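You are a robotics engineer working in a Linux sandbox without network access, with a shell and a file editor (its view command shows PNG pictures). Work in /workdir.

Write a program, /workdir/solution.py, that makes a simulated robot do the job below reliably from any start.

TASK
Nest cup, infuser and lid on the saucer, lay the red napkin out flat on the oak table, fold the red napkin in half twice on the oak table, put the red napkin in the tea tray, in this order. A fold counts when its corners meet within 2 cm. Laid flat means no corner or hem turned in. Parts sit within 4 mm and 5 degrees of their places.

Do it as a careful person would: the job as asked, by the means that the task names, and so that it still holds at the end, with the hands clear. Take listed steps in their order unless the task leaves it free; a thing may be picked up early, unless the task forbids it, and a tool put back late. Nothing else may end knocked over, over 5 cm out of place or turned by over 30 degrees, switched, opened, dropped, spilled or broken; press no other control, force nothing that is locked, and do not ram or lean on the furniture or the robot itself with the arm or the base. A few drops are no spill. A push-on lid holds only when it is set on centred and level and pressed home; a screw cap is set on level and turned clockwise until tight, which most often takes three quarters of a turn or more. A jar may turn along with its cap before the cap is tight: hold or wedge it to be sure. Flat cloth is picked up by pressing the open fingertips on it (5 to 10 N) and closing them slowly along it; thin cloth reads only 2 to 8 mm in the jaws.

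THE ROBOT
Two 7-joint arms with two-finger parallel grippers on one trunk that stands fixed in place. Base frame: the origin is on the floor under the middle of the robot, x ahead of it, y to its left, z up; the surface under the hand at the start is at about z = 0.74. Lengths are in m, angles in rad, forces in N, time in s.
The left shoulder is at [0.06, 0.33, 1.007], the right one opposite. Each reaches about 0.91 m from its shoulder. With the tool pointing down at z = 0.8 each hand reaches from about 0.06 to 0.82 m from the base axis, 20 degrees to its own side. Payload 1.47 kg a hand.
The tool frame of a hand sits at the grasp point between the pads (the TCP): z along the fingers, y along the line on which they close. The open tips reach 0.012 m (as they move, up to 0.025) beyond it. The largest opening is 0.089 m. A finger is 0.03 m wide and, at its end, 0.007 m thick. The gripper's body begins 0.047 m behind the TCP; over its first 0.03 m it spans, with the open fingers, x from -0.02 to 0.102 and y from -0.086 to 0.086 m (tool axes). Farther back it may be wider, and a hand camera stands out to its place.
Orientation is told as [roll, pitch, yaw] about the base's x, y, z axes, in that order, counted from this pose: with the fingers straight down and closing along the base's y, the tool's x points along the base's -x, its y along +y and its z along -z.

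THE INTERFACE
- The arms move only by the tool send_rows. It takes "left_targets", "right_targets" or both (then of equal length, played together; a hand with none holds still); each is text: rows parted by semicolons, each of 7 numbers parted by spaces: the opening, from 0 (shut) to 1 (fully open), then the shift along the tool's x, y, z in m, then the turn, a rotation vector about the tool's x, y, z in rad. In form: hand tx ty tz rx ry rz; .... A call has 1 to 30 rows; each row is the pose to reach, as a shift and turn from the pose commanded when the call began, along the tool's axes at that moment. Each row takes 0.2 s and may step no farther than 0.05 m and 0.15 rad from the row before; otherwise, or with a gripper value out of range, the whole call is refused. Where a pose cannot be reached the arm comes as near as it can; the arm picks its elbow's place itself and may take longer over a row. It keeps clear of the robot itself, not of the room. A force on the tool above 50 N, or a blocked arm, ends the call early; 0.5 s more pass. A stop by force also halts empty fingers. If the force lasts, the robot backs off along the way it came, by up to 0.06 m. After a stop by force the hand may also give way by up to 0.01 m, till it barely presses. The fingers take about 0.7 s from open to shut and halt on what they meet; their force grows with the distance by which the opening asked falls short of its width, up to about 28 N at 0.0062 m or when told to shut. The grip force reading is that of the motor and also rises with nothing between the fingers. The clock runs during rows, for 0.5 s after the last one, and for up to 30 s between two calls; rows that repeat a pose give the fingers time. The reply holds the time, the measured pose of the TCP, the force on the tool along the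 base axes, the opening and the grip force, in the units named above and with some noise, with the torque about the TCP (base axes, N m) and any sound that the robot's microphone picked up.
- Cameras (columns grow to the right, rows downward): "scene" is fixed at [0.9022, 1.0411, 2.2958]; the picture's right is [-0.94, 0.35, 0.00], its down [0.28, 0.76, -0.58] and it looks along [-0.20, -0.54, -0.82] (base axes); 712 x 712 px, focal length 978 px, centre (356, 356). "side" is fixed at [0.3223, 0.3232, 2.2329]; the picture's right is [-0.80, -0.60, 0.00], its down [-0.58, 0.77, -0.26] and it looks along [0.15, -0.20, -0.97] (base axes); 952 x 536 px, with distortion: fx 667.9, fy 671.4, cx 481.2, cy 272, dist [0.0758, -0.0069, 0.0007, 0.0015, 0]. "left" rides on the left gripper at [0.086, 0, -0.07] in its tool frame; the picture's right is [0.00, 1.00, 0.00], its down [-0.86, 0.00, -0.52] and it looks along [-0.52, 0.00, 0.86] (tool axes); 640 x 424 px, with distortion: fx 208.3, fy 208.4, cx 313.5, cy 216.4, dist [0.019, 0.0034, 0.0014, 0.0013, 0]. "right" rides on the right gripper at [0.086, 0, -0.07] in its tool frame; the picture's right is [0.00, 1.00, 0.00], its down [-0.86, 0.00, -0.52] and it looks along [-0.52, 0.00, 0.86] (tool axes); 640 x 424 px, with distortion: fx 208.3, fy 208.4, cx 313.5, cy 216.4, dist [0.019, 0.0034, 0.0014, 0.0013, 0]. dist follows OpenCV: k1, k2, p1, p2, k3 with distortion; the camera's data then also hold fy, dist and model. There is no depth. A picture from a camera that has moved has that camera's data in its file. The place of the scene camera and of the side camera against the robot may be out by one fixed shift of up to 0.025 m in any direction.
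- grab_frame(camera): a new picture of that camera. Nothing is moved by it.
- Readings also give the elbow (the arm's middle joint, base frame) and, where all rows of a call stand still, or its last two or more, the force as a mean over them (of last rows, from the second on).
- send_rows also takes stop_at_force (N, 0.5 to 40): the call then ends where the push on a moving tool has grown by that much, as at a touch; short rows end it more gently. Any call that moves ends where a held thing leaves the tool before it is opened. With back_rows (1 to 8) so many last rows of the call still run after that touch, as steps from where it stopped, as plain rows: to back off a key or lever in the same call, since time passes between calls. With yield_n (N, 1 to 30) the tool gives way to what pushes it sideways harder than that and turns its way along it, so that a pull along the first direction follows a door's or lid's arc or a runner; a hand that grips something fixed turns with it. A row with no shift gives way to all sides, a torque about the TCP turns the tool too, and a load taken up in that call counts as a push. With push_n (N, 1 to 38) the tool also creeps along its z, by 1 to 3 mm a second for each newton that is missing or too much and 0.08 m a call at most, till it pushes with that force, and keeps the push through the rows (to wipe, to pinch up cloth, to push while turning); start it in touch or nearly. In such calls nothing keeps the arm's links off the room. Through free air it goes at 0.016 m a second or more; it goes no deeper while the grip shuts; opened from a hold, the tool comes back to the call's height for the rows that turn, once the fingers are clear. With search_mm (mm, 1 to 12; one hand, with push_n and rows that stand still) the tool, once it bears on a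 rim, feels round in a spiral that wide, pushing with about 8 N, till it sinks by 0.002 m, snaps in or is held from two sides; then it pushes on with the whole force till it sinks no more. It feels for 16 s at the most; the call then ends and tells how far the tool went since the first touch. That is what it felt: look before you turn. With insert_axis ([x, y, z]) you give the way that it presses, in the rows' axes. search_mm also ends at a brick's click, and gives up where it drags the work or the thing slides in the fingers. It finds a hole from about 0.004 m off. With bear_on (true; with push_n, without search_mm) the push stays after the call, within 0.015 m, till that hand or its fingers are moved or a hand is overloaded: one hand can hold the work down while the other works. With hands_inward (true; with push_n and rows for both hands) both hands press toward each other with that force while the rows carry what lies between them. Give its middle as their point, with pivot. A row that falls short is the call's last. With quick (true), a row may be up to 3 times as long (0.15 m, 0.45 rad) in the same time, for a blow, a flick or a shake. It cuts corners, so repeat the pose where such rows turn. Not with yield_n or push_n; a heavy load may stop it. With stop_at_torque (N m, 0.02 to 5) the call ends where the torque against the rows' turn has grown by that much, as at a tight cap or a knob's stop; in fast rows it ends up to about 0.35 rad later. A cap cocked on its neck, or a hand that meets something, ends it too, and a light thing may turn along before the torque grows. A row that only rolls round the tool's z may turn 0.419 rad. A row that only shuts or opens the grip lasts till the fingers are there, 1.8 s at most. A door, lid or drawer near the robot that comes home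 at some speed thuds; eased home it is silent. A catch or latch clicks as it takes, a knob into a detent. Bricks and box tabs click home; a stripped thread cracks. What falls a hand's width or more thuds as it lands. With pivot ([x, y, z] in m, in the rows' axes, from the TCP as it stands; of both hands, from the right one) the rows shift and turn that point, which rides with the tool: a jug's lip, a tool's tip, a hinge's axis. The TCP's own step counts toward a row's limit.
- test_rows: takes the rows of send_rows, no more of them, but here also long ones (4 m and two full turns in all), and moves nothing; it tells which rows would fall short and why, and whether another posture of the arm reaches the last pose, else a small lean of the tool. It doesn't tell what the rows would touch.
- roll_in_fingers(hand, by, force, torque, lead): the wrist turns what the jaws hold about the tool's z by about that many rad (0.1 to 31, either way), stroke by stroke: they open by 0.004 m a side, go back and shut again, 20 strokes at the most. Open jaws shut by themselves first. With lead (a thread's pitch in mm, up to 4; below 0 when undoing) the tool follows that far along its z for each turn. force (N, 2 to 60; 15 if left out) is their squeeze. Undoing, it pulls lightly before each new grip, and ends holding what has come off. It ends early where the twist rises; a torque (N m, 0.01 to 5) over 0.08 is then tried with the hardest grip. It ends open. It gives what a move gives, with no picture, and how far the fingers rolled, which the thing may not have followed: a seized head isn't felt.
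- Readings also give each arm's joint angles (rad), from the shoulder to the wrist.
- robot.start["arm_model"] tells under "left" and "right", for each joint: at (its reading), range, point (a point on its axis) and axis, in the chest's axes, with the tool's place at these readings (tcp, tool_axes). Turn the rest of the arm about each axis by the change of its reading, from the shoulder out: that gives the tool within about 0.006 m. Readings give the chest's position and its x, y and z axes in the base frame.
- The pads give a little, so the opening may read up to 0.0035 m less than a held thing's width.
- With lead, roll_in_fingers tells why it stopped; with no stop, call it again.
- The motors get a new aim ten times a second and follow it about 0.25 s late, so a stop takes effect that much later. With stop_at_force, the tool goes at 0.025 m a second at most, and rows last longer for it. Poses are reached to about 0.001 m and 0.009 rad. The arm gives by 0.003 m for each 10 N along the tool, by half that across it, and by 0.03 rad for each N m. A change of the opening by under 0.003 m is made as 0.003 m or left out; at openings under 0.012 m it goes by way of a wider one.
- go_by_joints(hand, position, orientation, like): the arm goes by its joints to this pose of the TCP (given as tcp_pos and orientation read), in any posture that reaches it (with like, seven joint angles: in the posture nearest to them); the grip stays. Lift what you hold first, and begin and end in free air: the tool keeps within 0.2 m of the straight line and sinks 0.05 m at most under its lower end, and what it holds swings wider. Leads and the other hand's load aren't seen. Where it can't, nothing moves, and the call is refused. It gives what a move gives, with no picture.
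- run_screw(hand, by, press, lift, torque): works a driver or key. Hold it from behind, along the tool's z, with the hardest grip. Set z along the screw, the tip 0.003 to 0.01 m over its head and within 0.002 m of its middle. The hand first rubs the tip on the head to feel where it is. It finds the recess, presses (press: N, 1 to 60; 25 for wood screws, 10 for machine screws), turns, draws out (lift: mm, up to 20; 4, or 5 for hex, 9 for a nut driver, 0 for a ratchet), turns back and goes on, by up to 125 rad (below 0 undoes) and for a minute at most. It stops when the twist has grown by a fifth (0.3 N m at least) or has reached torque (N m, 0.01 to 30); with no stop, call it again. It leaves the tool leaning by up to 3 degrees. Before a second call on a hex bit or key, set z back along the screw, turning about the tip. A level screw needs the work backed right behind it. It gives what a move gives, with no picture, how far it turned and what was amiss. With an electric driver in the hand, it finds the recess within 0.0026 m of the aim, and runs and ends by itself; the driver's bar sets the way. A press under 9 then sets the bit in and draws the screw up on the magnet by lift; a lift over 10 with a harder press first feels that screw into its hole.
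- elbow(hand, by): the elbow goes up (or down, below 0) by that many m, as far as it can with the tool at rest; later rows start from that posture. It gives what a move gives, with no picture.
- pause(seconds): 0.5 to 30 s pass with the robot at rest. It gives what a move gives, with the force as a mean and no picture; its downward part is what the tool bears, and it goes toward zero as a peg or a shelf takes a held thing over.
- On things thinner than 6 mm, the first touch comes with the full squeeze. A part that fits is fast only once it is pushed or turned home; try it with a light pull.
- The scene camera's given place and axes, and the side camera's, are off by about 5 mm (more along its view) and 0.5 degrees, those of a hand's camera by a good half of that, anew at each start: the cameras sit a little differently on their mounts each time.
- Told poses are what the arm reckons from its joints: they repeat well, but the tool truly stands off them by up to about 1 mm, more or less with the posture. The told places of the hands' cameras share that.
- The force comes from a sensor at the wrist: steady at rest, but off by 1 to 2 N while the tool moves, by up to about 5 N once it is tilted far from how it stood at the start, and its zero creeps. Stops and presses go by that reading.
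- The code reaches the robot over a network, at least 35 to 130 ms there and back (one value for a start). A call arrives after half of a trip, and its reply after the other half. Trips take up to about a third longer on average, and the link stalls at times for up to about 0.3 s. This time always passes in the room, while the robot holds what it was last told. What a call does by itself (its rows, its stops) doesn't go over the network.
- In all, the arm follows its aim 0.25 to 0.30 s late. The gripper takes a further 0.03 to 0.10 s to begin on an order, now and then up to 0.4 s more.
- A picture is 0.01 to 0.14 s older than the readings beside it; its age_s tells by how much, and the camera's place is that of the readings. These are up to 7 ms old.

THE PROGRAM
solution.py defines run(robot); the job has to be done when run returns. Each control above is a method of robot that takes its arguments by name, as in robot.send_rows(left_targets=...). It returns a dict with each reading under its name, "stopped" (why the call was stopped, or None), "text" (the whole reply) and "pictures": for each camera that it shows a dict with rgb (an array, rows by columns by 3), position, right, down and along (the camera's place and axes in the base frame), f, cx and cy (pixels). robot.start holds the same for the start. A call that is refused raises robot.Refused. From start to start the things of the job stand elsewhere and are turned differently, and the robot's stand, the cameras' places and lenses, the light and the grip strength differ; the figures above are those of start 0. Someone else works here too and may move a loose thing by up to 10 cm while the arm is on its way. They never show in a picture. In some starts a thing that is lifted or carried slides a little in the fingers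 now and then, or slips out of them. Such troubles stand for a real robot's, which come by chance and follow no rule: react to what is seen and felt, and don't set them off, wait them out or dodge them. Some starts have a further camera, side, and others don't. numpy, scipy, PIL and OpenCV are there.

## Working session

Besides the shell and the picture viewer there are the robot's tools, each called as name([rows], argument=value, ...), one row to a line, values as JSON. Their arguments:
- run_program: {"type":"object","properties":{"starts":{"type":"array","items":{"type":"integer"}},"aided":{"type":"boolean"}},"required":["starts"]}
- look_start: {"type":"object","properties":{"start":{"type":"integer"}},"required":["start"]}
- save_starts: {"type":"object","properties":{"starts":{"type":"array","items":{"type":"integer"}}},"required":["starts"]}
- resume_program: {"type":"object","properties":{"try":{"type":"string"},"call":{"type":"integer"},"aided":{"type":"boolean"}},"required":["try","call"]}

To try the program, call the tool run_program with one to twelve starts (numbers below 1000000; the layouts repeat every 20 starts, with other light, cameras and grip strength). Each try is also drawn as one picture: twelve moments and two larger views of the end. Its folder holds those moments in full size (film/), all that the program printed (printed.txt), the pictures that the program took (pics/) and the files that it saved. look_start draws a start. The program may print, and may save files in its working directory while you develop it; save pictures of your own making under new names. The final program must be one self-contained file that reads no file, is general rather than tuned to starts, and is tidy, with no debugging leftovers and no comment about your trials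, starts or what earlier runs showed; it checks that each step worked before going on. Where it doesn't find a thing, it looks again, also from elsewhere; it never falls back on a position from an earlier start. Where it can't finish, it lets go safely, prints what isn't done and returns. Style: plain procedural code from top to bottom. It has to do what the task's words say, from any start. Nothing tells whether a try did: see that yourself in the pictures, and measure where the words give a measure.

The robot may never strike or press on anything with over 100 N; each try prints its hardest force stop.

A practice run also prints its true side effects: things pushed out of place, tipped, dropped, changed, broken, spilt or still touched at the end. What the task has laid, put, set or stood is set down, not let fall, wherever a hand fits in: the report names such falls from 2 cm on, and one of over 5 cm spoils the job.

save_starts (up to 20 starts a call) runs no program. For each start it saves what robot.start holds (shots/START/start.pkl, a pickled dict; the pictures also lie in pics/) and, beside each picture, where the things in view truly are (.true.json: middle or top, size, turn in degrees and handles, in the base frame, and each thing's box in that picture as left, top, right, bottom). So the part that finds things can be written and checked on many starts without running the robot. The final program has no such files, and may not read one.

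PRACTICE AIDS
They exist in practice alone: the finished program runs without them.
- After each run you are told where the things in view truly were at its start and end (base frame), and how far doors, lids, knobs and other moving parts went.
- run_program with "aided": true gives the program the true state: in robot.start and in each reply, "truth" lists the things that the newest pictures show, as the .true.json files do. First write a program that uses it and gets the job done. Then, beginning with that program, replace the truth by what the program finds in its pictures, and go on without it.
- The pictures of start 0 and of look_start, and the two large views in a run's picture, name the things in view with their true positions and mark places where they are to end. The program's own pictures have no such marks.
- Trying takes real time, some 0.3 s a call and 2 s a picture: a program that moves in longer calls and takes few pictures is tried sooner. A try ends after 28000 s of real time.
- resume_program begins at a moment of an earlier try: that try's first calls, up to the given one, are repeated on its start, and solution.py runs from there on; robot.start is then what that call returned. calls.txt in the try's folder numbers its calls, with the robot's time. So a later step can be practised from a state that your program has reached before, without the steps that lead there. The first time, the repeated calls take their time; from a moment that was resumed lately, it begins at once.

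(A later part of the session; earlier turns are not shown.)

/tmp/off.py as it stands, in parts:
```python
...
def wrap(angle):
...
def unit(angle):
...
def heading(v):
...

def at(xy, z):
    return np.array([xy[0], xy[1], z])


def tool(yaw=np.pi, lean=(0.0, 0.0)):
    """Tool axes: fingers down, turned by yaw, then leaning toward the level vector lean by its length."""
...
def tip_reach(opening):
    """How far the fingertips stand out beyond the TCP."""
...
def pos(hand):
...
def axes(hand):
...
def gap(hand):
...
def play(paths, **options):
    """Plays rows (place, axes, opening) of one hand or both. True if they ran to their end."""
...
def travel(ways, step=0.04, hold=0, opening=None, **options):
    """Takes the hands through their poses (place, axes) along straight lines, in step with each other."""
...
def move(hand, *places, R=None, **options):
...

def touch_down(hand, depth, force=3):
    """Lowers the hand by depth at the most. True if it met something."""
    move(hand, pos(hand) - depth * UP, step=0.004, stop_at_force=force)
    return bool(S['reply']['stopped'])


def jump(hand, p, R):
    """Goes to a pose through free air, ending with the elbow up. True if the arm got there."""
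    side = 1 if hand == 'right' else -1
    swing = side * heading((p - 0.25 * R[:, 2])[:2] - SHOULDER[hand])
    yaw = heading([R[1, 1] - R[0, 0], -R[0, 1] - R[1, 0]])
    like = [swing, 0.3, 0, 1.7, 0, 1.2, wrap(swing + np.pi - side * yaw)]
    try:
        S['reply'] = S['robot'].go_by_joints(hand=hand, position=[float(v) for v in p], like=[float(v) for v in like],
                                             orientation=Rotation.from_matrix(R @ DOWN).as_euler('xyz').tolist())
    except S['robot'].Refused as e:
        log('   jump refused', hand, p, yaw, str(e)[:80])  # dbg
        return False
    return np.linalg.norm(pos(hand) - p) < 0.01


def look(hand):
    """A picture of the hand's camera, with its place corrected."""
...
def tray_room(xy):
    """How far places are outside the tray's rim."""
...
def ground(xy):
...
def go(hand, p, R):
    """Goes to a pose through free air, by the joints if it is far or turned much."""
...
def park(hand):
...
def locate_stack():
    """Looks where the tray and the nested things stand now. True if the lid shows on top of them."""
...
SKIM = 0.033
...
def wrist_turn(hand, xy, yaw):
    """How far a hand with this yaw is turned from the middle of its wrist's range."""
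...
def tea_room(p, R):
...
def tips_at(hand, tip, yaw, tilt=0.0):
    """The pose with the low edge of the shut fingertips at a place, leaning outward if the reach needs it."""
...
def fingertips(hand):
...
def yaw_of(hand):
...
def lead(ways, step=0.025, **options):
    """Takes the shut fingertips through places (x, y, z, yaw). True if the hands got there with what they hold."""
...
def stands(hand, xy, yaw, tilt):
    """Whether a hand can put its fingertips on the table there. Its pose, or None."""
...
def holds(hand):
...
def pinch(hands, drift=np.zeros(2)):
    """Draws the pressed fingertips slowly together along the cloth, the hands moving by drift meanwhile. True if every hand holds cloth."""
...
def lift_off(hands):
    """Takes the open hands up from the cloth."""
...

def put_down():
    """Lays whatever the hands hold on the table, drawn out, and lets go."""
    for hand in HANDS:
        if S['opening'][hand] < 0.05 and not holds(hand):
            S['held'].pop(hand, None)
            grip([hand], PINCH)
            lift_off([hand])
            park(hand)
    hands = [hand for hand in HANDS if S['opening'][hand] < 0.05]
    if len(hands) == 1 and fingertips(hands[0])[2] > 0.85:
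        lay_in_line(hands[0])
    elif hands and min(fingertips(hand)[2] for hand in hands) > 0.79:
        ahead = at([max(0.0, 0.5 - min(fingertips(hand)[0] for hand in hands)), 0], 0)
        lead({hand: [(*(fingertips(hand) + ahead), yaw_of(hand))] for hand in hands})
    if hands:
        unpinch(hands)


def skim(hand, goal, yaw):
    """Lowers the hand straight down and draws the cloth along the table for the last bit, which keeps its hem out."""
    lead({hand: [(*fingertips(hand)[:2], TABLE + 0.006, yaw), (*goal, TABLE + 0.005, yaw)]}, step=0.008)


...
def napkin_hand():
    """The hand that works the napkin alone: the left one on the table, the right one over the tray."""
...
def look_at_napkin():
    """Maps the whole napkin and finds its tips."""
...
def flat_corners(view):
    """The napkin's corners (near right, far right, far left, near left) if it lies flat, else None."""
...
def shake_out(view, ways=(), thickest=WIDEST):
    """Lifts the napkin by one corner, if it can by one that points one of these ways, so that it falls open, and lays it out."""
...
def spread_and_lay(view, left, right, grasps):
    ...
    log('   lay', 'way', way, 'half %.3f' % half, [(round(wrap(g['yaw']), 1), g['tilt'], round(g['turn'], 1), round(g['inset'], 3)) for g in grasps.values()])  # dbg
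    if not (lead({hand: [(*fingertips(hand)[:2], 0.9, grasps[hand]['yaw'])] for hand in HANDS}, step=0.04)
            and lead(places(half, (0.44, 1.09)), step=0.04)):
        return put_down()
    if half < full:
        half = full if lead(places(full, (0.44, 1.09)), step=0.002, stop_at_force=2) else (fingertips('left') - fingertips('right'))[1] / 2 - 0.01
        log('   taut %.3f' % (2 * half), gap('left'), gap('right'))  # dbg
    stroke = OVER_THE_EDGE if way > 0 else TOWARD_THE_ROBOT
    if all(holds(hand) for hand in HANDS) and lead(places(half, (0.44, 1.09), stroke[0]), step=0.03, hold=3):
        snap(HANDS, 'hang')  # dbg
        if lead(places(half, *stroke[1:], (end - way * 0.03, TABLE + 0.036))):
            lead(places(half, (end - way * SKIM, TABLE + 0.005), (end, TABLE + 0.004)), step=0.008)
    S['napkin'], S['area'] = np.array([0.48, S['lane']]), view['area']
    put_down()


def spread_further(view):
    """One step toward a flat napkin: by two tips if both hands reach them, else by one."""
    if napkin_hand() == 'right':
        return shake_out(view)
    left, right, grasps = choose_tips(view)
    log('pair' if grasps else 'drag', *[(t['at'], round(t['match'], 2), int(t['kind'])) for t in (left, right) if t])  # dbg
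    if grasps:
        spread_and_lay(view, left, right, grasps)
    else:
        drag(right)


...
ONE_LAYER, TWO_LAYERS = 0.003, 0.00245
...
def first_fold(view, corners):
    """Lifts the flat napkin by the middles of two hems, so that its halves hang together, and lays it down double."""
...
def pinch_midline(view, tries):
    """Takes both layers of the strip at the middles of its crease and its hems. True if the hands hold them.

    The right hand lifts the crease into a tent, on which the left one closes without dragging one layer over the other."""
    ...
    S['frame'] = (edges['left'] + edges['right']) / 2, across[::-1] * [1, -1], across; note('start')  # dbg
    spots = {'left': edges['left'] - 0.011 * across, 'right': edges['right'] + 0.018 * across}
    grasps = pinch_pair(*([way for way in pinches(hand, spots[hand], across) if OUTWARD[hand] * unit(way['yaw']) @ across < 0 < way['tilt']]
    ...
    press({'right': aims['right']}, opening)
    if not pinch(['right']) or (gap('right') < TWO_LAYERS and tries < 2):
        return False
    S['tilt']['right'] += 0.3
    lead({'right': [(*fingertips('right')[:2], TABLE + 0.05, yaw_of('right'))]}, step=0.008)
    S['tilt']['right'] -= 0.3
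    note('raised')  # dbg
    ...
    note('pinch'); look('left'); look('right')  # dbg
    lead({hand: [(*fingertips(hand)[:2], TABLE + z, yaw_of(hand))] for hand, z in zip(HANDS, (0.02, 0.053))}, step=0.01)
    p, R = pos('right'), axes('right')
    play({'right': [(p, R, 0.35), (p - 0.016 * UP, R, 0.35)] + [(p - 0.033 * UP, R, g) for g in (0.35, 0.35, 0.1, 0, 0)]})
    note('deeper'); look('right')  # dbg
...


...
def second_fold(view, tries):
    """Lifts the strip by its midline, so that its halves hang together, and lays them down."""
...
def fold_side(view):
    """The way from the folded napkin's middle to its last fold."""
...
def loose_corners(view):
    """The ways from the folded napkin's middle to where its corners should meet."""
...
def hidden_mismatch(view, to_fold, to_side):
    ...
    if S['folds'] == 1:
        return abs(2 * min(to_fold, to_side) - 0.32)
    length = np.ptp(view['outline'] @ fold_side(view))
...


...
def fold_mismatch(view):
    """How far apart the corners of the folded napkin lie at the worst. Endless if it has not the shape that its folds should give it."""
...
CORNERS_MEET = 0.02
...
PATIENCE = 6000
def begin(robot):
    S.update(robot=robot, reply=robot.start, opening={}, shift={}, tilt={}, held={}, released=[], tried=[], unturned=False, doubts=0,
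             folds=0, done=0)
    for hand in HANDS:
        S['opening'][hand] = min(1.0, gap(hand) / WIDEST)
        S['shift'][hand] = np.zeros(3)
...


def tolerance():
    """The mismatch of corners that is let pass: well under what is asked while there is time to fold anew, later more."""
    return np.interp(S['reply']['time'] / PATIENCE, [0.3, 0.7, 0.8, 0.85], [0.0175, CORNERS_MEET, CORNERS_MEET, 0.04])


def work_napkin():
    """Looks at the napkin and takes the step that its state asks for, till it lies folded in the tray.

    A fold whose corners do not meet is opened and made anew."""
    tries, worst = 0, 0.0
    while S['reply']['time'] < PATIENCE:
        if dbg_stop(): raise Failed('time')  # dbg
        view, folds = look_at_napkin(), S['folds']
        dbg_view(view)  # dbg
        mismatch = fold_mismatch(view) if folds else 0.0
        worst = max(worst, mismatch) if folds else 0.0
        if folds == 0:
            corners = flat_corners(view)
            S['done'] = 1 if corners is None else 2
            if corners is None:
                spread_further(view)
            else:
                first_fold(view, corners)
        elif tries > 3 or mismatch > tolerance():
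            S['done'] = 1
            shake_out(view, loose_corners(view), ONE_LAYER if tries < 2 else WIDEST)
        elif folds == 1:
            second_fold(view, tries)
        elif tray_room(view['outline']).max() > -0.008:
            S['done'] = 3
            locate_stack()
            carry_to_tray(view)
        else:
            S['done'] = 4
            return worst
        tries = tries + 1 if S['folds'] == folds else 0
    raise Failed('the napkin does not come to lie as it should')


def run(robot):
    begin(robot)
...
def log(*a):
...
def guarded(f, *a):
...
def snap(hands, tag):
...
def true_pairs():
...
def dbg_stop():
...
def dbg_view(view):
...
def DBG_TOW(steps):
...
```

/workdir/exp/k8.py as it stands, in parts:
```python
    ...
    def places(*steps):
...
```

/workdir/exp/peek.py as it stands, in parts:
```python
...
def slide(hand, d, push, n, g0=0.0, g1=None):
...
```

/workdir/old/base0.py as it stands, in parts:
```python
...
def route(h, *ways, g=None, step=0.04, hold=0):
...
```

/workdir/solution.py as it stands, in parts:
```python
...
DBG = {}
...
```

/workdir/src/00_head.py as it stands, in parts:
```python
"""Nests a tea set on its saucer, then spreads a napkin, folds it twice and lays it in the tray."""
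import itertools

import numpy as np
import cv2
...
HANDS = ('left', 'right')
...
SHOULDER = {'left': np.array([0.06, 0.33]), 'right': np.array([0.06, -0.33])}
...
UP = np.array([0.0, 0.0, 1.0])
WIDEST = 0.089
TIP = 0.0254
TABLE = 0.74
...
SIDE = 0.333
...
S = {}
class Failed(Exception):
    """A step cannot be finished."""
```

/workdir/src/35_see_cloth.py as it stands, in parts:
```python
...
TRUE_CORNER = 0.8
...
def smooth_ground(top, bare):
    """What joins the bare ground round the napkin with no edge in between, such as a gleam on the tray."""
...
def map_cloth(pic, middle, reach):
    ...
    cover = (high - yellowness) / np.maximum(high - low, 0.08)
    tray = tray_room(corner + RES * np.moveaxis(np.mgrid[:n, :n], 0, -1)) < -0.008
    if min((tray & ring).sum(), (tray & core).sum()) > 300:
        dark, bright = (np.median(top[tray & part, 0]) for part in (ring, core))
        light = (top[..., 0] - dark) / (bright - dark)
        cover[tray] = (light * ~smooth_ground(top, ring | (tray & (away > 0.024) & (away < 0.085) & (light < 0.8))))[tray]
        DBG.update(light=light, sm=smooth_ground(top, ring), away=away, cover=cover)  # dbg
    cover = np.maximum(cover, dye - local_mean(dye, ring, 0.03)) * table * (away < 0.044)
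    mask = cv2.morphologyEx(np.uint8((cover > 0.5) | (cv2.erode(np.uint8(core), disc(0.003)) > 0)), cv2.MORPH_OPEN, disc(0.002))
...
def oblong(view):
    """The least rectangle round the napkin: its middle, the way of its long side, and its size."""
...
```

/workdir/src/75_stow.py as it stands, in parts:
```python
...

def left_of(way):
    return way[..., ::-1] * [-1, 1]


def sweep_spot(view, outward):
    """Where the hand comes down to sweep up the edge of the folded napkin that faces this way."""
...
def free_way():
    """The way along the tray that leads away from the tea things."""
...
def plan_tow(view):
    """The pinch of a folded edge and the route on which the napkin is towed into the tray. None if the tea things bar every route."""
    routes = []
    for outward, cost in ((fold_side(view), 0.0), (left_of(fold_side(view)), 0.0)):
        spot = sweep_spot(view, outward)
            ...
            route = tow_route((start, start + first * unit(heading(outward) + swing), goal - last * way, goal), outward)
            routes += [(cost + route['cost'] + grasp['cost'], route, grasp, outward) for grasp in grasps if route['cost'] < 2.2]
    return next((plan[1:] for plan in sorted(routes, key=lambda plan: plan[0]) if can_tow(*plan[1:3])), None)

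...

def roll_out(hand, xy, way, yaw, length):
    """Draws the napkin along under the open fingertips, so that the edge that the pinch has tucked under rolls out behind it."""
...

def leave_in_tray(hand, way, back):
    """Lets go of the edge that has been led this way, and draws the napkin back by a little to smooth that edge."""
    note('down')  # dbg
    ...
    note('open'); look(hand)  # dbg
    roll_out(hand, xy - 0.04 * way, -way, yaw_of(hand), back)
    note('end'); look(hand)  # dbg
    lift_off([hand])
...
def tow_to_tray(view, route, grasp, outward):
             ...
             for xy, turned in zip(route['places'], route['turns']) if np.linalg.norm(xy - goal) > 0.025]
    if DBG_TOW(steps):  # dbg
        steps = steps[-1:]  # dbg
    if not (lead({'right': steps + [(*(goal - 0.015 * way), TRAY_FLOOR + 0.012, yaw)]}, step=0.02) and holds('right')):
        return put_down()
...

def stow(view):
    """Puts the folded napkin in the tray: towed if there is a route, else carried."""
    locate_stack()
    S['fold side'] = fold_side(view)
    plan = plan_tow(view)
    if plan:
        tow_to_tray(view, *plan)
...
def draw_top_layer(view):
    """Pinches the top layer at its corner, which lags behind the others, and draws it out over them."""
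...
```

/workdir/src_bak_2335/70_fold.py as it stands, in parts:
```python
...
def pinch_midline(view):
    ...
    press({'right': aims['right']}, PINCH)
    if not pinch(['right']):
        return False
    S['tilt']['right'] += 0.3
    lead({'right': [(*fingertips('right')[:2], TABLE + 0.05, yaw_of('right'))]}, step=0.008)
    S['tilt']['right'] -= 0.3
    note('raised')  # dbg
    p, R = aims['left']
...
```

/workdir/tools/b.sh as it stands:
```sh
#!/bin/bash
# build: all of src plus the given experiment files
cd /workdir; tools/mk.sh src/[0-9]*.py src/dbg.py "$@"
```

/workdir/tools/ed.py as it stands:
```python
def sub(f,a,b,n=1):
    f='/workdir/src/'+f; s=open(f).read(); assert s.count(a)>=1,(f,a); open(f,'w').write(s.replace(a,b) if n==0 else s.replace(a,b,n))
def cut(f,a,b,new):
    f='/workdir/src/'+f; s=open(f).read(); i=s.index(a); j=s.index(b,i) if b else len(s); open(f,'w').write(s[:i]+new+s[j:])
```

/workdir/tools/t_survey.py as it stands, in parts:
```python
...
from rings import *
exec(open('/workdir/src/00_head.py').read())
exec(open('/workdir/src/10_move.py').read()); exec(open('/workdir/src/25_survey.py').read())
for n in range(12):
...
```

View /workdir/view/m.png

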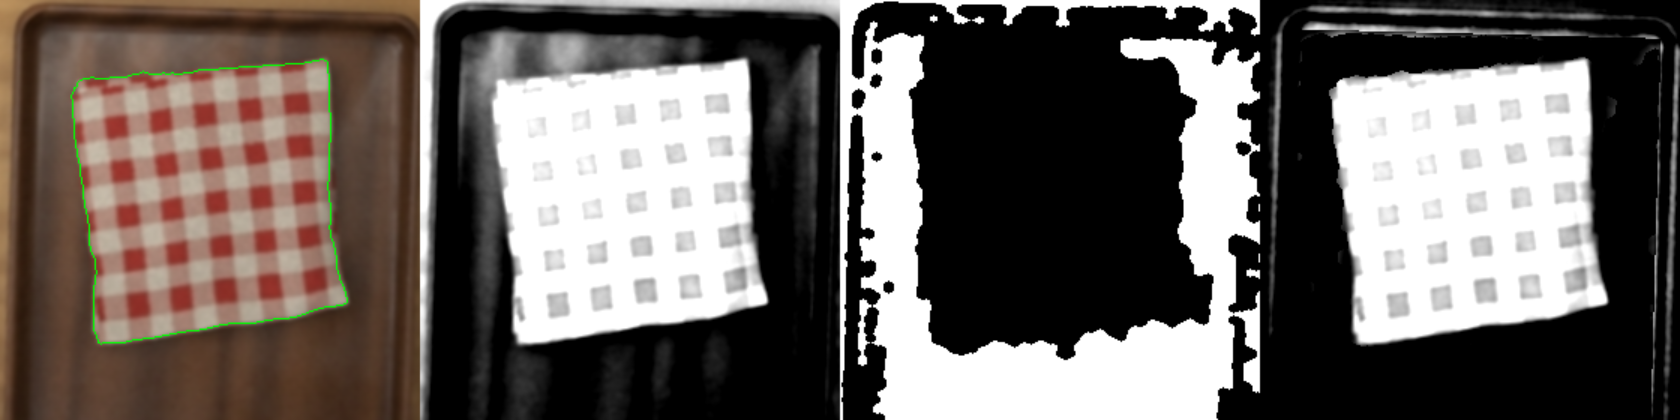

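```bash
cd /workdir; PYTHONPATH=tools python - <<'E'
from ed import *
sub('35_see_cloth.py','''        DBG.update(light=light, sm=smooth_ground(top, ring), away=away, cover=cover)  # dbg
''','')
sub('35_see_cloth.py',"cover[tray] = (light * ~smooth","cover[tray] = ((light - 0.08) * ~smooth")
sub('35_see_cloth.py',"0, -1)) < -0.008\n","0, -1)) < -0.001\n")
sub('00_head.py',"import itertools\n","import itertools\nfrom collections import Counter\n")
sub('10_move.py','''def at(xy, z):''','''def left_of(way):
    return way[..., ::-1] * [-1, 1]


def at(xy, z):''')
sub('75_stow.py','''def left_of(way):
    return way[..., ::-1] * [-1, 1]


''','')
cut('10_move.py','def touch_down','def jump','')
# safe put-down
sub('60_cloth.py','''def put_down():
''','''def bring_over_table(hands):
    """Takes the hands ahead till what they hold hangs over the table, by another way each time that an arm is held up."""
    for attempt in range(6):
        short = 0.5 - min(fingertips(hand)[0] for hand in hands)
        if short < 0.04:
            return
        if attempt % 3 == 0:
            travel({hand: [(pos(hand) + [short, 0, 0], axes(hand))] for hand in hands})
        elif attempt % 3 == 1:
            S['tilt'].update(dict.fromkeys(hands, 0.0))
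            lead({hand: [(*(fingertips(hand) + [short, 0, 0.05]), yaw_of(hand))] for hand in hands})
        else:
            for hand in hands:
                S['reply'] = S['robot'].elbow(hand=hand, by=0.15)


def put_down():
''')
sub('60_cloth.py','''        ahead = at([max(0.0, 0.5 - min(fingertips(hand)[0] for hand in hands)), 0], 0)
        lead({hand: [(*(fingertips(hand) + ahead), yaw_of(hand))] for hand in hands})
''','''        bring_over_table(hands)
''')
sub('60_cloth.py','''def skim(hand, goal, yaw):''','''def slide(hand, xy, yaw, opening, shift, turn=0.0):
    """Presses the open fingertips on the cloth at xy and draws it along the ground."""
    S['tilt'][hand] = 0.0
    p, R = tips_at(hand, at(xy, ground(xy) + tip_reach(opening) - TIP + 0.004), yaw)
    if pos(hand)[2] > 0.9:
        go(hand, *tips_at(hand, at(xy, 0.89), yaw))
    move(hand, p + 0.04 * UP, R=R, opening=opening)
    move(hand, p, step=0.012)
    play({hand: [(pos(hand) + at(k * shift, 0), Rotation.from_rotvec(k * turn * UP).as_matrix() @ R, opening)
                 for k in [0] * 4 + list(np.linspace(0, 1, 8))]}, push_n=7)
    move(hand, pos(hand) + 0.04 * UP, step=0.02)


def roomy_yaw(hand, xy, shift, facing):
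    """Of the two yaws along facing, the one that suits the wrist and keeps clear of the tea things on a slide."""
    return min((facing, facing + np.pi), key=lambda yaw: abs(wrist_turn(hand, xy, yaw))
               - 60 * min(0.03, *(tea_room(at(end, 0.77), tool(yaw)) for end in (xy, xy + shift))))


def skim(hand, goal, yaw):''')
sub('65_flatten.py','''    if all(holds(hand) for hand in HANDS) and lead(places(half, (0.44, 1.09), stroke[0]), step=0.03, hold=3):
        snap(HANDS, 'hang')  # dbg
        if lead(places(half, *stroke[1:], (end - way * 0.03, TABLE + 0.036))):
            lead(places(half, (end - way * SKIM, TABLE + 0.005), (end, TABLE + 0.004)), step=0.008)
    S['napkin'], S['area'] = np.array([0.48, S['lane']]), view['area']
''','''    tilts = dict(S['tilt'])
    S['tilt'] = {hand: np.clip(tilt, -0.2, 0.2) for hand, tilt in tilts.items()}
    if (all(holds(hand) for hand in HANDS) and lead(places(half, (0.44, 1.09), stroke[0]), step=0.03, hold=3)
            and lead(places(half, *stroke[1:-1]))):
        S['tilt'] = tilts
        if lead(places(half, stroke[-1], (end - way * 0.03, TABLE + 0.036))):
            lead(places(half, (end - way * SKIM, TABLE + 0.005), (end, TABLE + 0.004)), step=0.008)
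    S['napkin'], S['area'], S['corners rolled'] = np.array([0.48, S['lane']]), view['area'], 0
''')
sub('65_flatten.py','''def spread_further(view):
    """One step toward a flat napkin: by two tips if both hands reach them, else by one."""
    if napkin_hand() == 'right':
        return shake_out(view)
''','''def roll_out_corner(view):
    """Draws a corner that is turned in toward the middle, so that it rolls out, and then back again. False if there is none to take."""
    middle, along, _ = oblong(view)
    reach = lambda way: (view['outline'] @ way).max() - middle @ way
    outward = min((unit(heading(along) + (k + 0.5) * np.pi / 2) for k in range(4)), key=reach)
    xy, shift = middle + (reach(outward) - 0.035) * outward, -0.05 * outward
    if view['area'] < 0.95 * SIDE ** 2 or reach(outward) > SIDE / np.sqrt(2) - 0.007:
        return False
    for hand in sorted(HANDS, key=lambda hand: np.linalg.norm(xy - SHOULDER[hand]) - 0.1 * (hand == 'left')):
        yaw = roomy_yaw(hand, xy, shift, heading(outward))
        if stands(hand, xy, yaw, 0.0) and stands(hand, xy + shift, yaw, 0.0):
            log('roll corner', hand, xy, 'short %.1f' % (1000 * (SIDE / np.sqrt(2) - reach(outward))))  # dbg
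            park(HANDS[hand == 'left'])
            slide(hand, xy, yaw, 0.25, shift)
            look(hand)  # dbg
            slide(hand, xy + shift + 0.024 * outward, yaw, 0.2, -shift)
            lift_off([hand])
            return True
    return False


def spread_further(view):
    """One step toward a flat napkin: by a corner that is turned in, by two tips if both hands reach them, else by one."""
    if napkin_hand() == 'right':
        return shake_out(view)
    S['corners rolled'] += 1
    if sum(tip['match'] > TRUE_CORNER for tip in view['tips']) > S['corners rolled'] < 3 and roll_out_corner(view):
        return
''')
# second fold
sub('70_fold.py',"edges['right'] + 0.018 * across","edges['right'] + 0.014 * across")
sub('70_fold.py','''    if not pinch(['right']) or (gap('right') < TWO_LAYERS and tries < 2):
        return False
    S['tilt']['right'] += 0.3
    lead({'right': [(*fingertips('right')[:2], TABLE + 0.05, yaw_of('right'))]}, step=0.008)
''','''    if not pinch(['right']):
        return False
    higher = 0.02 * (gap('right') < TWO_LAYERS)
    S['tilt']['right'] += 0.3
    lead({'right': [(*fingertips('right')[:2], TABLE + 0.05 + higher, yaw_of('right'))]}, step=0.008)
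''')
sub('70_fold.py',"zip(HANDS, (0.02, 0.053))","zip(HANDS, (0.02, 0.053 + higher))")
sub('70_fold.py',"[(p - 0.033 * UP, R, g)","[(p - (0.033 + higher) * UP, R, g)")
sub('70_fold.py',"return abs(2 * min(to_fold, to_side) - 0.32)","return 2 * min(to_fold, to_side) - 0.32")
# stowing
cut('75_stow.py','def roll_out(','def leave_in_tray','')
sub('75_stow.py','''    """Lets go of the edge that has been led this way, and draws the napkin back by a little to smooth that edge."""''',
 '''    """Lets go of the edge that has been led this way, and draws the napkin back, so that this edge rolls out of its tuck."""''')
sub('75_stow.py','''    roll_out(hand, xy - 0.04 * way, -way, yaw_of(hand), back)
''','''    slide(hand, xy - 0.04 * way, roomy_yaw(hand, xy - 0.04 * way, -back * way, heading(way)), 0.7, -back * way)
''')
sub('75_stow.py','''    if DBG_TOW(steps):  # dbg
        steps = steps[-1:]  # dbg
''','')
sub('75_stow.py','''    for outward, cost in ((fold_side(view), 0.0), (left_of(fold_side(view)), 0.0)):''','''    for outward in (S['fold side'], left_of(S['fold side'])):''')
sub('75_stow.py',"(cost + route['cost'] + grasp['cost']","(route['cost'] + grasp['cost']")
sub('75_stow.py','''def stow(view):
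    """Puts the folded napkin in the tray: towed if there is a route, else carried."""
    locate_stack()
    S['fold side'] = fold_side(view)
    plan = plan_tow(view)
''','''def centre_in_tray(view):
    """Slides the folded napkin off the rim, squarely into the free part of the tray."""
    middle = oblong(view)[0]
    S['napkin'] = S['tray'] + np.clip((middle - S['tray']) @ free_way(), 0.025, 0.105) * free_way()
    shift, turn = S['napkin'] - middle, wrap(4 * (heading(free_way()) - heading(S['fold side']))) / 4
    xy = middle + 0.04 * unit(heading(shift))
    log('   centre', shift, turn)  # dbg
    park('left')
    slide('right', xy, roomy_yaw('right', xy, shift, heading(shift)), 0.7, shift, turn)
    lift_off(['right'])
    S['fold side'] = unit(heading(S['fold side']) + turn)


def stow(view):
    """Puts the folded napkin in the tray: towed if there is a route, else carried."""
    S['fold side'] = fold_side(view)
    if tray_room(oblong(view)[0]) < -0.05:
        return centre_in_tray(view)
    locate_stack()
    plan = plan_tow(view)
''')
sub('90_run.py','''             folds=0, done=0)
''','''             folds=0, done=0)
    S['corners rolled'] = 0
''')
cut('90_run.py','def tolerance','def run(','''def tolerance():
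    """The mismatch of corners that is let pass: what is asked while there is time to fold anew, at the very end more."""
    return CORNERS_MEET if S['reply']['time'] < PATIENCE - 350 else 2 * CORNERS_MEET


def work_napkin():
    """Looks at the napkin and takes the step that its state asks for, till it lies folded in the tray.

    A fold whose corners do not meet is mended, or else opened and made anew. Gives the mismatch of the corners at the end."""
    tries = Counter()
    while S['reply']['time'] < PATIENCE:
        if dbg_stop(): raise Failed('time')  # dbg
        view, folds = look_at_napkin(), S['folds']
        dbg_view(view)  # dbg
        mismatch = fold_mismatch(view) if folds else 0.0
        if folds: log('RES verdict folds', folds, 'in tray %.3f' % tray_room(view['outline']).max(), 'mismatch %.1f' % (mismatch * 1000), 'true', true_pairs(), 'lag', np.round(view.get('lag', np.zeros(2)) * 1000), dict(tries))  # dbg
        if folds == 0:
            corners = flat_corners(view)
            S['done'] = 1 if corners is None else 2
            if corners is None:
                spread_further(view)
            else:
                first_fold(view, corners)
        elif folds == 2 and CORNERS_MEET < mismatch < 0.045 and np.linalg.norm(view['lag']) > 0.012 and tries['mend'] < 2:
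            tries['mend'] += 1
            draw_top_layer(view)
        elif folds == 2 and mismatch <= tolerance() and tray_room(view['outline']).max() < -0.008:
            S['done'] = 4
            return mismatch
        elif mismatch > tolerance() or tries['go on'] > 3:
            S['done'] = 1
            tries['open'] += 1
            shake_out(view, loose_corners(view), ONE_LAYER if tries['open'] < 3 else WIDEST)
        elif folds == 1:
            second_fold(view, tries['go on'])
            tries['go on'] += 1
        else:
            S['done'] = 3
            stow(view)
            tries['go on'] += 1
        if S['folds'] != folds:
            tries.clear()
    raise Failed('the napkin does not come to lie as it should')


''')
E
cat > exp/w6.py <<'E'
whole = run
def run(robot):
    S['cap'] = 1750
    guarded(whole, robot)
E
cat > tools/names.py <<'E'
import ast, builtins, sys
src = open(sys.argv[1]).read(); tree = ast.parse(src)
defined = set(dir(builtins)); used = set()
for n in ast.walk(tree):
    if isinstance(n, (ast.FunctionDef, ast.ClassDef)): defined.add(n.name)
    elif isinstance(n, ast.arg): defined.add(n.arg)
    elif isinstance(n, ast.Name): (used if isinstance(n.ctx, ast.Load) else defined).add(n.id)
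    elif isinstance(n, ast.alias): defined.add((n.asname or n.name).split('.')[0])
    elif isinstance(n, ast.ExceptHandler) and n.name: defined.add(n.name)
print('undefined', used - defined); print('unused', defined - used - set(dir(builtins)))
E
tools/b.sh exp/off.py; cp solution.py /tmp/off.py; python /tmp/off.py | head -3; tools/b.sh exp/w6.py; python tools/names.py solution.py; grep -n "def locate_stack" -A16 src/55_tea.py; grep -n "def jump" -B3 src/10_move.py; grep -n "^def " src/90_run.py
```

```text
built
0 0.46 crease turn -0.50 yaw 3.44 0 0.1s
1 0.63 crease turn -0.02 yaw 3.44 0 0.1s
2 0.45 crease turn -0.06 yaw 3.44 0 0.1s
built
undefined set()
unused {'setup', 'DBG', 'ticket', 'count', 'DBG_TOW', '_'}
159:def locate_stack():
160-    """Looks where the tray and the nested things stand now. True if the lid shows on top of them."""
161-    park('left')
162-    locate_tray()
163-    for back in (0.06, 0.02, 0.1):
164-        move('right', at(S['stack'] - [back, 0], 1.02), at(S['stack'] - [back, 0], 0.95), R=tool(), opening=1.0)
165-        seen = find_near(look('right'), 'lid', S['stack'], NESTED_FOOT['lid'], 0.12, 0.5)
166-        if seen is not None:
167-            S['stack'] = seen
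168-            break
169-    park('right')
170-    return seen is not None
85-    return play({hand: [(pos(hand), axes(hand), g) for g in openings] for hand in hands})
86-
87-
88:def jump(hand, p, R):
11:def begin(robot):
21:def tolerance():
26:def work_napkin():
66:def run(robot):
```

```bash
cd /workdir; PYTHONPATH=tools python - <<'E'
from ed import *
cut('65_flatten.py','def roll_out_corner','def spread_further','''def roll_out_corner(view):
    """Draws a corner that is turned in toward the middle, so that it rolls out, and then back again. False if there is none to take."""
    middle, along, _ = oblong(view)
    missing = lambda way: SIDE / np.sqrt(2) - ((view['outline'] - middle) @ way).max()
    outward = max((unit(heading(along) + (k + 0.5) * np.pi / 2) for k in range(4)), key=missing)
    depth, corner = missing(outward), middle + SIDE / np.sqrt(2) * outward
    if view['area'] < 0.95 * SIDE ** 2 or not 0.007 < depth < 0.04:
        return False
    xy, shift = corner - (2 * depth + 0.022) * outward, -(2 * depth + 0.022) * outward
    for hand in sorted(HANDS, key=lambda hand: np.linalg.norm(xy - SHOULDER[hand]) - 0.1 * (hand == 'left')):
        yaw = roomy_yaw(hand, xy, shift, heading(outward))
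        if stands(hand, xy, yaw, 0.0) and stands(hand, xy + shift, yaw, 0.0):
            log('roll corner', hand, xy, 'depth %.1f' % (1000 * depth))  # dbg
            park(HANDS[hand == 'left'])
            slide(hand, xy, yaw, 0.25, shift)
            look(hand)  # dbg
            slide(hand, corner + shift - 0.028 * outward, yaw, 0.2, -shift)
            lift_off([hand])
            return True
    return False


''')
E
tools/b.sh exp/w6.py; python tools/names.py solution.py; rm -rf src_bak_0200; cp -r src src_bak_0200
```

```text
built
undefined set()
unused {'_', 'DBG', 'ticket', 'DBG_TOW', 'setup', 'count'}
```

run_program(starts=[100,101,102,104,106,108,109,112,113,114,118,119], aided=true)

```text
start 100: the program ran to its end; ended at 753 s after 422 calls; force stops 0; side effects: none; picture: runs/208_start100/film.png
truly, at the start (base frame, m): green cup middle [0.584, -0.339, 0.783], turned -108.0 degrees; steel infuser middle [0.48, -0.305, 0.777], turned -108.0 degrees; green lid middle [0.563, -0.227, 0.761], turned -108.0 degrees; red napkin middle [0.708, 0.429, 0.758], its own corners [[0.748, 0.464, 0.741], [0.803, 0.397, 0.744], [0.682, 0.284, 0.741], [0.596, 0.501, 0.741]], 32% lying open; oak table top [0.674, -0.085, 0.74], turned 90.0 degrees; tea tray top [0.538, -0.303, 0.746], turned 72.0 degrees; tea tray middle [0.538, -0.303, 0.751], turned 72.0 degrees; saucer middle [0.49, -0.453, 0.752], turned -108.0 degrees
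truly, at the end (base frame, m): green cup middle [0.488, -0.453, 0.787], turned -108.0 degrees; steel infuser middle [0.487, -0.454, 0.804], turned -108.0 degrees; green lid middle [0.487, -0.454, 0.844], turned -105.0 degrees; red napkin middle [0.488, 0.177, 0.741], its own corners [[0.306, 0.207, 0.741], [0.628, 0.296, 0.741], [0.626, 0.295, 0.746], [0.31, 0.21, 0.75]], 52% lying open; oak table top [0.674, -0.085, 0.74], turned 90.0 degrees; tea tray top [0.538, -0.303, 0.746], turned 72.0 degrees; saucer middle [0.49, -0.453, 0.752], turned -108.0 degrees; tea tray middle [0.538, -0.303, 0.751], turned 72.0 degrees
Stopped: time. Not done: fold it twice; put it in the tray.

start 101: the program ran to its end; ended at 783 s after 442 calls; force stops 0; side effects: none; picture: runs/208_start101/film.png
truly, at the start (base frame, m): green cup middle [0.543, -0.315, 0.783], turned 24.0 degrees; steel infuser middle [0.588, -0.416, 0.777], turned 24.0 degrees; green lid middle [0.474, -0.406, 0.761], turned 24.0 degrees; red napkin middle [0.694, 0.325, 0.758], its own corners [[0.73, 0.369, 0.74], [0.781, 0.297, 0.741], [0.674, 0.232, 0.742], [0.607, 0.413, 0.741]], 33% lying open; oak table top [0.674, -0.185, 0.74], turned 90.0 degrees; tea tray top [0.547, -0.374, 0.746], turned -156.0 degrees; tea tray middle [0.547, -0.374, 0.751], turned -156.0 degrees
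truly, at the end (base frame, m): green cup middle [0.69, -0.31, 0.787], turned 24.0 degrees; steel infuser middle [0.69, -0.31, 0.804], turned 23.0 degrees; green lid middle [0.689, -0.31, 0.844], turned 24.0 degrees; red napkin middle [0.516, 0.12, 0.747], its own corners [[0.563, 0.212, 0.75], [0.563, 0.205, 0.742], [0.547, 0.222, 0.744], [0.555, 0.215, 0.743]], 25% lying open; oak table top [0.674, -0.185, 0.74], turned 90.0 degrees; tea tray top [0.547, -0.374, 0.746], turned -156.0 degrees; tea tray middle [0.547, -0.374, 0.751], turned -156.0 degrees; saucer middle [0.692, -0.31, 0.752], turned 24.0 degrees
Stopped: time. Not done: lay the napkin flat; fold it twice; put it in the tray.

start 102: the program ran to its end; ended at 873 s after 483 calls; force stops 0; side effects: none; picture: runs/208_start102/film.png
truly, at the start (base frame, m): green cup middle [0.484, -0.415, 0.783], turned -157.0 degrees; steel infuser middle [0.441, -0.314, 0.777], turned -157.0 degrees; green lid middle [0.554, -0.325, 0.761], turned -157.0 degrees; red napkin middle [0.663, 0.241, 0.758], its own corners [[0.692, 0.284, 0.741], [0.76, 0.245, 0.742], [0.719, 0.115, 0.741], [0.548, 0.272, 0.745]], 32% lying open; oak table top [0.624, -0.235, 0.74], turned 90.0 degrees; tea tray top [0.481, -0.357, 0.746], turned 23.0 degrees; tea tray middle [0.481, -0.357, 0.751], turned 23.0 degrees; saucer middle [0.336, -0.42, 0.752], turned -157.0 degrees
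truly, at the end (base frame, m): green cup middle [0.334, -0.42, 0.787], turned -157.0 degrees; steel infuser middle [0.334, -0.42, 0.804], turned -157.0 degrees; green lid middle [0.334, -0.421, 0.844], turned -156.0 degrees; red napkin middle [0.466, 0.099, 0.742], its own corners [[0.302, -0.07, 0.741], [0.315, 0.249, 0.759], [0.575, 0.268, 0.741], [0.638, -0.059, 0.741]], 92% lying open; oak table top [0.624, -0.235, 0.74], turned 90.0 degrees; tea tray top [0.481, -0.357, 0.746], turned 23.0 degrees; tea tray middle [0.481, -0.357, 0.751], turned 23.0 degrees; saucer middle [0.336, -0.42, 0.752], turned -157.0 degrees
Stopped: time. Not done: lay the napkin flat; fold it twice; put it in the tray.

start 104: the program ran to its end; ended at 785 s after 440 calls; force stops 0; side effects: none; picture: runs/208_start104/film.png
truly, at the start (base frame, m): green cup middle [0.538, -0.135, 0.783], turned 17.0 degrees; steel infuser middle [0.571, -0.24, 0.777], turned 17.0 degrees; green lid middle [0.459, -0.218, 0.761], turned 17.0 degrees; red napkin middle [0.672, 0.414, 0.755], its own corners [[0.716, 0.432, 0.742], [0.757, 0.375, 0.741], [0.666, 0.261, 0.741], [0.569, 0.518, 0.741]], 36% lying open; oak table top [0.674, -0.085, 0.74], turned 90.0 degrees; tea tray top [0.535, -0.194, 0.746], turned -163.0 degrees; tea tray middle [0.535, -0.194, 0.751], turned -163.0 degrees
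truly, at the end (base frame, m): green cup middle [0.686, -0.148, 0.787], turned 17.0 degrees; steel infuser middle [0.686, -0.148, 0.804], turned 21.0 degrees; green lid middle [0.685, -0.149, 0.844], turned 17.0 degrees; red napkin middle [0.47, 0.216, 0.744], its own corners [[0.626, 0.198, 0.753], [0.637, 0.347, 0.746], [0.302, 0.356, 0.741], [0.309, 0.145, 0.741]], 69% lying open; oak table top [0.674, -0.085, 0.74], turned 90.0 degrees; tea tray top [0.535, -0.194, 0.746], turned -163.0 degrees; tea tray middle [0.535, -0.194, 0.751], turned -163.0 degrees
Stopped: time. Not done: lay the napkin flat; fold it twice; put it in the tray.

start 106: the program ran to its end; ended at 890 s after 508 calls; force stops 1, the hardest at 50 N; side effects: none; picture: runs/208_start106/film.png
truly, at the start (base frame, m): green cup middle [0.47, -0.238, 0.783], turned -179.0 degrees; steel infuser middle [0.469, -0.128, 0.777], turned -179.0 degrees; green lid middle [0.569, -0.182, 0.761], turned -179.0 degrees; red napkin middle [0.615, 0.418, 0.755], its own corners [[0.655, 0.47, 0.741], [0.716, 0.398, 0.743], [0.647, 0.308, 0.741], [0.493, 0.502, 0.741]], 33% lying open; oak table top [0.624, -0.035, 0.74], turned 90.0 degrees; tea tray top [0.489, -0.183, 0.746], turned 1.0 degrees; saucer middle [0.331, -0.184, 0.752], turned -179.0 degrees; tea tray middle [0.489, -0.183, 0.751], turned 1.0 degrees
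truly, at the end (base frame, m): green cup middle [0.331, -0.184, 0.787], turned -179.0 degrees; steel infuser middle [0.33, -0.185, 0.804], turned -180.0 degrees; green lid middle [0.329, -0.184, 0.844], turned -179.0 degrees; red napkin middle [0.551, 0.129, 0.749], its own corners [[0.392, 0.013, 0.748], [0.545, 0.219, 0.757], [0.607, 0.311, 0.741], [0.608, 0.101, 0.741]], 35% lying open; oak table top [0.624, -0.035, 0.74], turned 90.0 degrees; tea tray top [0.489, -0.183, 0.746], turned 1.0 degrees; tea tray middle [0.489, -0.183, 0.751], turned 1.0 degrees; saucer middle [0.331, -0.184, 0.752], turned -179.0 degrees
Stopped: time. Not done: lay the napkin flat; fold it twice; put it in the tray.

start 108: the program ran to its end; ended at 739 s after 427 calls; force stops 0; side effects: none; picture: runs/208_start108/film.png
truly, at the start (base frame, m): green cup middle [0.488, -0.128, 0.783], turned -96.0 degrees; steel infuser middle [0.378, -0.118, 0.777], turned -96.0 degrees; green lid middle [0.443, -0.023, 0.761], turned -96.0 degrees; red napkin middle [0.667, 0.375, 0.757], its own corners [[0.696, 0.405, 0.741], [0.755, 0.36, 0.741], [0.702, 0.241, 0.741], [0.548, 0.425, 0.741]], 31% lying open; oak table top [0.674, -0.085, 0.74], turned 90.0 degrees; tea tray top [0.435, -0.103, 0.746], turned 84.0 degrees; tea tray middle [0.435, -0.103, 0.751], turned 84.0 degrees; saucer middle [0.42, -0.26, 0.752], turned -96.0 degrees
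truly, at the end (base frame, m): green cup middle [0.419, -0.26, 0.787], turned -96.0 degrees; steel infuser middle [0.417, -0.26, 0.804], turned -95.0 degrees; green lid middle [0.416, -0.26, 0.844], turned -96.0 degrees; red napkin middle [0.45, 0.347, 0.741], its own corners [[0.284, 0.175, 0.743], [0.282, 0.509, 0.742], [0.616, 0.516, 0.746], [0.594, 0.202, 0.741]], 98% lying open; oak table top [0.674, -0.085, 0.74], turned 90.0 degrees; tea tray top [0.435, -0.103, 0.746], turned 85.0 degrees; saucer middle [0.42, -0.26, 0.752], turned -96.0 degrees; tea tray middle [0.435, -0.103, 0.751], turned 85.0 degrees
Stopped: time. Not done: lay the napkin flat; fold it twice; put it in the tray.

start 109: the program ran to its end; ended at 783 s after 486 calls; force stops 0; side effects: none; picture: runs/208_start109/film.png
truly, at the start (base frame, m): green cup middle [0.391, -0.37, 0.783], turned 107.0 degrees; steel infuser middle [0.496, -0.338, 0.777], turned 107.0 degrees; green lid middle [0.473, -0.449, 0.761], turned 107.0 degrees; red napkin middle [0.591, 0.357, 0.758], its own corners [[0.626, 0.384, 0.741], [0.653, 0.373, 0.761], [0.639, 0.243, 0.741], [0.491, 0.353, 0.741]], 29% lying open; oak table top [0.624, -0.135, 0.74], turned 90.0 degrees; tea tray top [0.449, -0.373, 0.746], turned -73.0 degrees; saucer middle [0.403, -0.222, 0.752], turned 107.0 degrees; tea tray middle [0.449, -0.373, 0.751], turned -73.0 degrees
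truly, at the end (base frame, m): green cup middle [0.4, -0.223, 0.787], turned 108.0 degrees; steel infuser middle [0.399, -0.223, 0.804], turned 107.0 degrees; green lid middle [0.398, -0.223, 0.844], turned 107.0 degrees; red napkin middle [0.521, 0.115, 0.743], its own corners [[0.57, 0.213, 0.742], [0.583, 0.208, 0.741], [0.585, 0.209, 0.741], [0.567, 0.209, 0.755]], 26% lying open; oak table top [0.624, -0.135, 0.74], turned 90.0 degrees; tea tray top [0.449, -0.373, 0.746], turned -73.0 degrees; tea tray middle [0.449, -0.373, 0.751], turned -73.0 degrees; saucer middle [0.402, -0.222, 0.752], turned 107.0 degrees
Stopped: time. Not done: fold it twice; put it in the tray.

start 112: the program ran to its end; ended at 830 s after 493 calls; force stops 0; side effects: none; picture: runs/208_start112/film.png
truly, at the start (base frame, m): green cup middle [0.35, -0.386, 0.783], turned 89.0 degrees; steel infuser middle [0.46, -0.388, 0.777], turned 89.0 degrees; green lid middle [0.404, -0.487, 0.761], turned 89.0 degrees; red napkin middle [0.642, 0.332, 0.756], its own corners [[0.679, 0.36, 0.741], [0.74, 0.309, 0.752], [0.646, 0.255, 0.741], [0.546, 0.427, 0.741]], 32% lying open; oak table top [0.674, -0.185, 0.74], turned 90.0 degrees; tea tray top [0.405, -0.407, 0.746], turned -91.0 degrees; saucer middle [0.408, -0.249, 0.752], turned 89.0 degrees; tea tray middle [0.405, -0.407, 0.751], turned -91.0 degrees
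truly, at the end (base frame, m): green cup middle [0.406, -0.248, 0.787], turned 89.0 degrees; steel infuser middle [0.405, -0.248, 0.804], turned 89.0 degrees; green lid middle [0.404, -0.248, 0.844], turned 84.0 degrees; red napkin middle [0.393, 0.113, 0.755], its own corners [[0.357, 0.202, 0.741], [0.311, -0.066, 0.741], [0.517, 0.124, 0.753], [0.312, 0.264, 0.741]], 34% lying open; oak table top [0.674, -0.185, 0.74], turned 90.0 degrees; tea tray top [0.405, -0.407, 0.746], turned -91.0 degrees; tea tray middle [0.405, -0.407, 0.751], turned -91.0 degrees; saucer middle [0.407, -0.249, 0.752], turned 89.0 degrees
Stopped: time. Not done: lay the napkin flat; fold it twice; put it in the tray.

start 113: the program ran to its end; ended at 851 s after 524 calls; force stops 0; side effects: none; picture: runs/208_start113/film.png
truly, at the start (base frame, m): green cup middle [0.577, -0.237, 0.783], turned -34.0 degrees; steel infuser middle [0.516, -0.329, 0.777], turned -34.0 degrees; green lid middle [0.464, -0.227, 0.761], turned -34.0 degrees; red napkin middle [0.681, 0.341, 0.757], its own corners [[0.711, 0.393, 0.741], [0.742, 0.377, 0.761], [0.688, 0.226, 0.741], [0.569, 0.389, 0.741]], 32% lying open; oak table top [0.674, -0.135, 0.74], turned 90.0 degrees; tea tray top [0.53, -0.272, 0.746], turned 146.0 degrees; tea tray middle [0.53, -0.272, 0.751], turned 146.0 degrees; saucer middle [0.661, -0.36, 0.752], turned -34.0 degrees
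truly, at the end (base frame, m): green cup middle [0.661, -0.36, 0.787], turned -34.0 degrees; steel infuser middle [0.661, -0.36, 0.804], turned -34.0 degrees; green lid middle [0.66, -0.36, 0.844], turned -34.0 degrees; red napkin middle [0.474, 0.222, 0.741], its own corners [[0.643, 0.054, 0.741], [0.322, 0.077, 0.751], [0.308, 0.394, 0.741], [0.642, 0.379, 0.743]], 99% lying open; oak table top [0.674, -0.135, 0.74], turned 90.0 degrees; tea tray top [0.53, -0.272, 0.746], turned 146.0 degrees; tea tray middle [0.53, -0.272, 0.751], turned 146.0 degrees; saucer middle [0.661, -0.36, 0.752], turned -34.0 degrees
Stopped: time. Not done: lay the napkin flat; fold it twice; put it in the tray.

start 114: the program ran to its end; ended at 829 s after 472 calls; force stops 0; side effects: none; picture: runs/208_start114/film.png
truly, at the start (base frame, m): green cup middle [0.608, -0.2, 0.783], turned -19.0 degrees; steel infuser middle [0.572, -0.303, 0.777], turned -19.0 degrees; green lid middle [0.496, -0.218, 0.761], turned -19.0 degrees; red napkin middle [0.66, 0.383, 0.753], its own corners [[0.685, 0.428, 0.741], [0.759, 0.4, 0.741], [0.678, 0.283, 0.741], [0.547, 0.42, 0.741]], 34% lying open; oak table top [0.674, -0.085, 0.74], turned 90.0 degrees; tea tray top [0.571, -0.245, 0.746], turned 161.0 degrees
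truly, at the end (base frame, m): green cup middle [0.72, -0.298, 0.787], turned -20.0 degrees; steel infuser middle [0.718, -0.299, 0.804], turned -20.0 degrees; green lid middle [0.718, -0.299, 0.844], turned -19.0 degrees; red napkin middle [0.452, 0.215, 0.743], its own corners [[0.612, 0.059, 0.741], [0.589, 0.317, 0.741], [0.367, 0.341, 0.75], [0.279, 0.063, 0.741]], 82% lying open; oak table top [0.674, -0.085, 0.74], turned 90.0 degrees; tea tray top [0.571, -0.245, 0.746], turned 161.0 degrees; tea tray middle [0.571, -0.245, 0.751], turned 161.0 degrees; saucer middle [0.72, -0.297, 0.752], turned -19.0 degrees
Stopped: time. Not done: lay the napkin flat; fold it twice; put it in the tray.

start 118: the program ran to its end; ended at 879 s after 514 calls; force stops 0; side effects: none; picture: runs/208_start118/film.png
truly, at the start (base frame, m): green cup middle [0.594, -0.283, 0.783], turned -53.0 degrees; steel infuser middle [0.506, -0.349, 0.777], turned -53.0 degrees; green lid middle [0.49, -0.236, 0.761], turned -53.0 degrees; red napkin middle [0.641, 0.385, 0.758], its own corners [[0.67, 0.431, 0.74], [0.73, 0.39, 0.741], [0.673, 0.256, 0.741], [0.538, 0.421, 0.741]], 30% lying open; oak table top [0.674, -0.085, 0.74], turned 90.0 degrees; tea tray top [0.538, -0.3, 0.746], turned 127.0 degrees; tea tray middle [0.538, -0.3, 0.751], turned 127.0 degrees; saucer middle [0.633, -0.426, 0.752], turned -53.0 degrees
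truly, at the end (base frame, m): green cup middle [0.633, -0.426, 0.787], turned -53.0 degrees; steel infuser middle [0.633, -0.425, 0.804], turned -53.0 degrees; green lid middle [0.632, -0.426, 0.844], turned -53.0 degrees; red napkin middle [0.491, 0.176, 0.742], its own corners [[0.309, 0.209, 0.746], [0.309, 0.211, 0.741], [0.631, 0.293, 0.742], [0.63, 0.292, 0.75]], 51% lying open; oak table top [0.674, -0.085, 0.74], turned 90.0 degrees; tea tray top [0.538, -0.3, 0.746], turned 127.0 degrees; tea tray middle [0.538, -0.3, 0.751], turned 127.0 degrees; saucer middle [0.633, -0.426, 0.752], turned -53.0 degrees
Stopped: time. Not done: fold it twice; put it in the tray.

start 119: the program ran to its end; ended at 879 s after 468 calls; force stops 0; side effects: none; picture: runs/208_start119/film.png
truly, at the start (base frame, m): green cup middle [0.479, -0.263, 0.783], turned 129.0 degrees; steel infuser middle [0.564, -0.194, 0.777], turned 129.0 degrees; green lid middle [0.584, -0.306, 0.761], turned 129.0 degrees; red napkin middle [0.697, 0.314, 0.759], its own corners [[0.739, 0.333, 0.741], [0.764, 0.306, 0.765], [0.696, 0.166, 0.741], [0.627, 0.371, 0.74]], 31% lying open; oak table top [0.674, -0.185, 0.74], turned 90.0 degrees; tea tray top [0.534, -0.244, 0.746], turned -51.0 degrees; tea tray middle [0.534, -0.244, 0.751], turned -51.0 degrees; saucer middle [0.435, -0.121, 0.752], turned 129.0 degrees
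truly, at the end (base frame, m): green cup middle [0.434, -0.12, 0.787], turned 128.0 degrees; steel infuser middle [0.433, -0.12, 0.804], turned 128.0 degrees; green lid middle [0.432, -0.12, 0.844], turned 128.0 degrees; red napkin middle [0.376, 0.226, 0.75], its own corners [[0.354, 0.053, 0.741], [0.357, 0.326, 0.74], [0.284, 0.278, 0.747], [0.502, 0.156, 0.741]], 38% lying open; oak table top [0.674, -0.185, 0.74], turned 90.0 degrees; tea tray top [0.534, -0.244, 0.746], turned -51.0 degrees; tea tray middle [0.534, -0.244, 0.751], turned -51.0 degrees; saucer middle [0.435, -0.121, 0.752], turned 129.0 degrees
Stopped: time. Not done: lay the napkin flat; fold it twice; put it in the tray.
```

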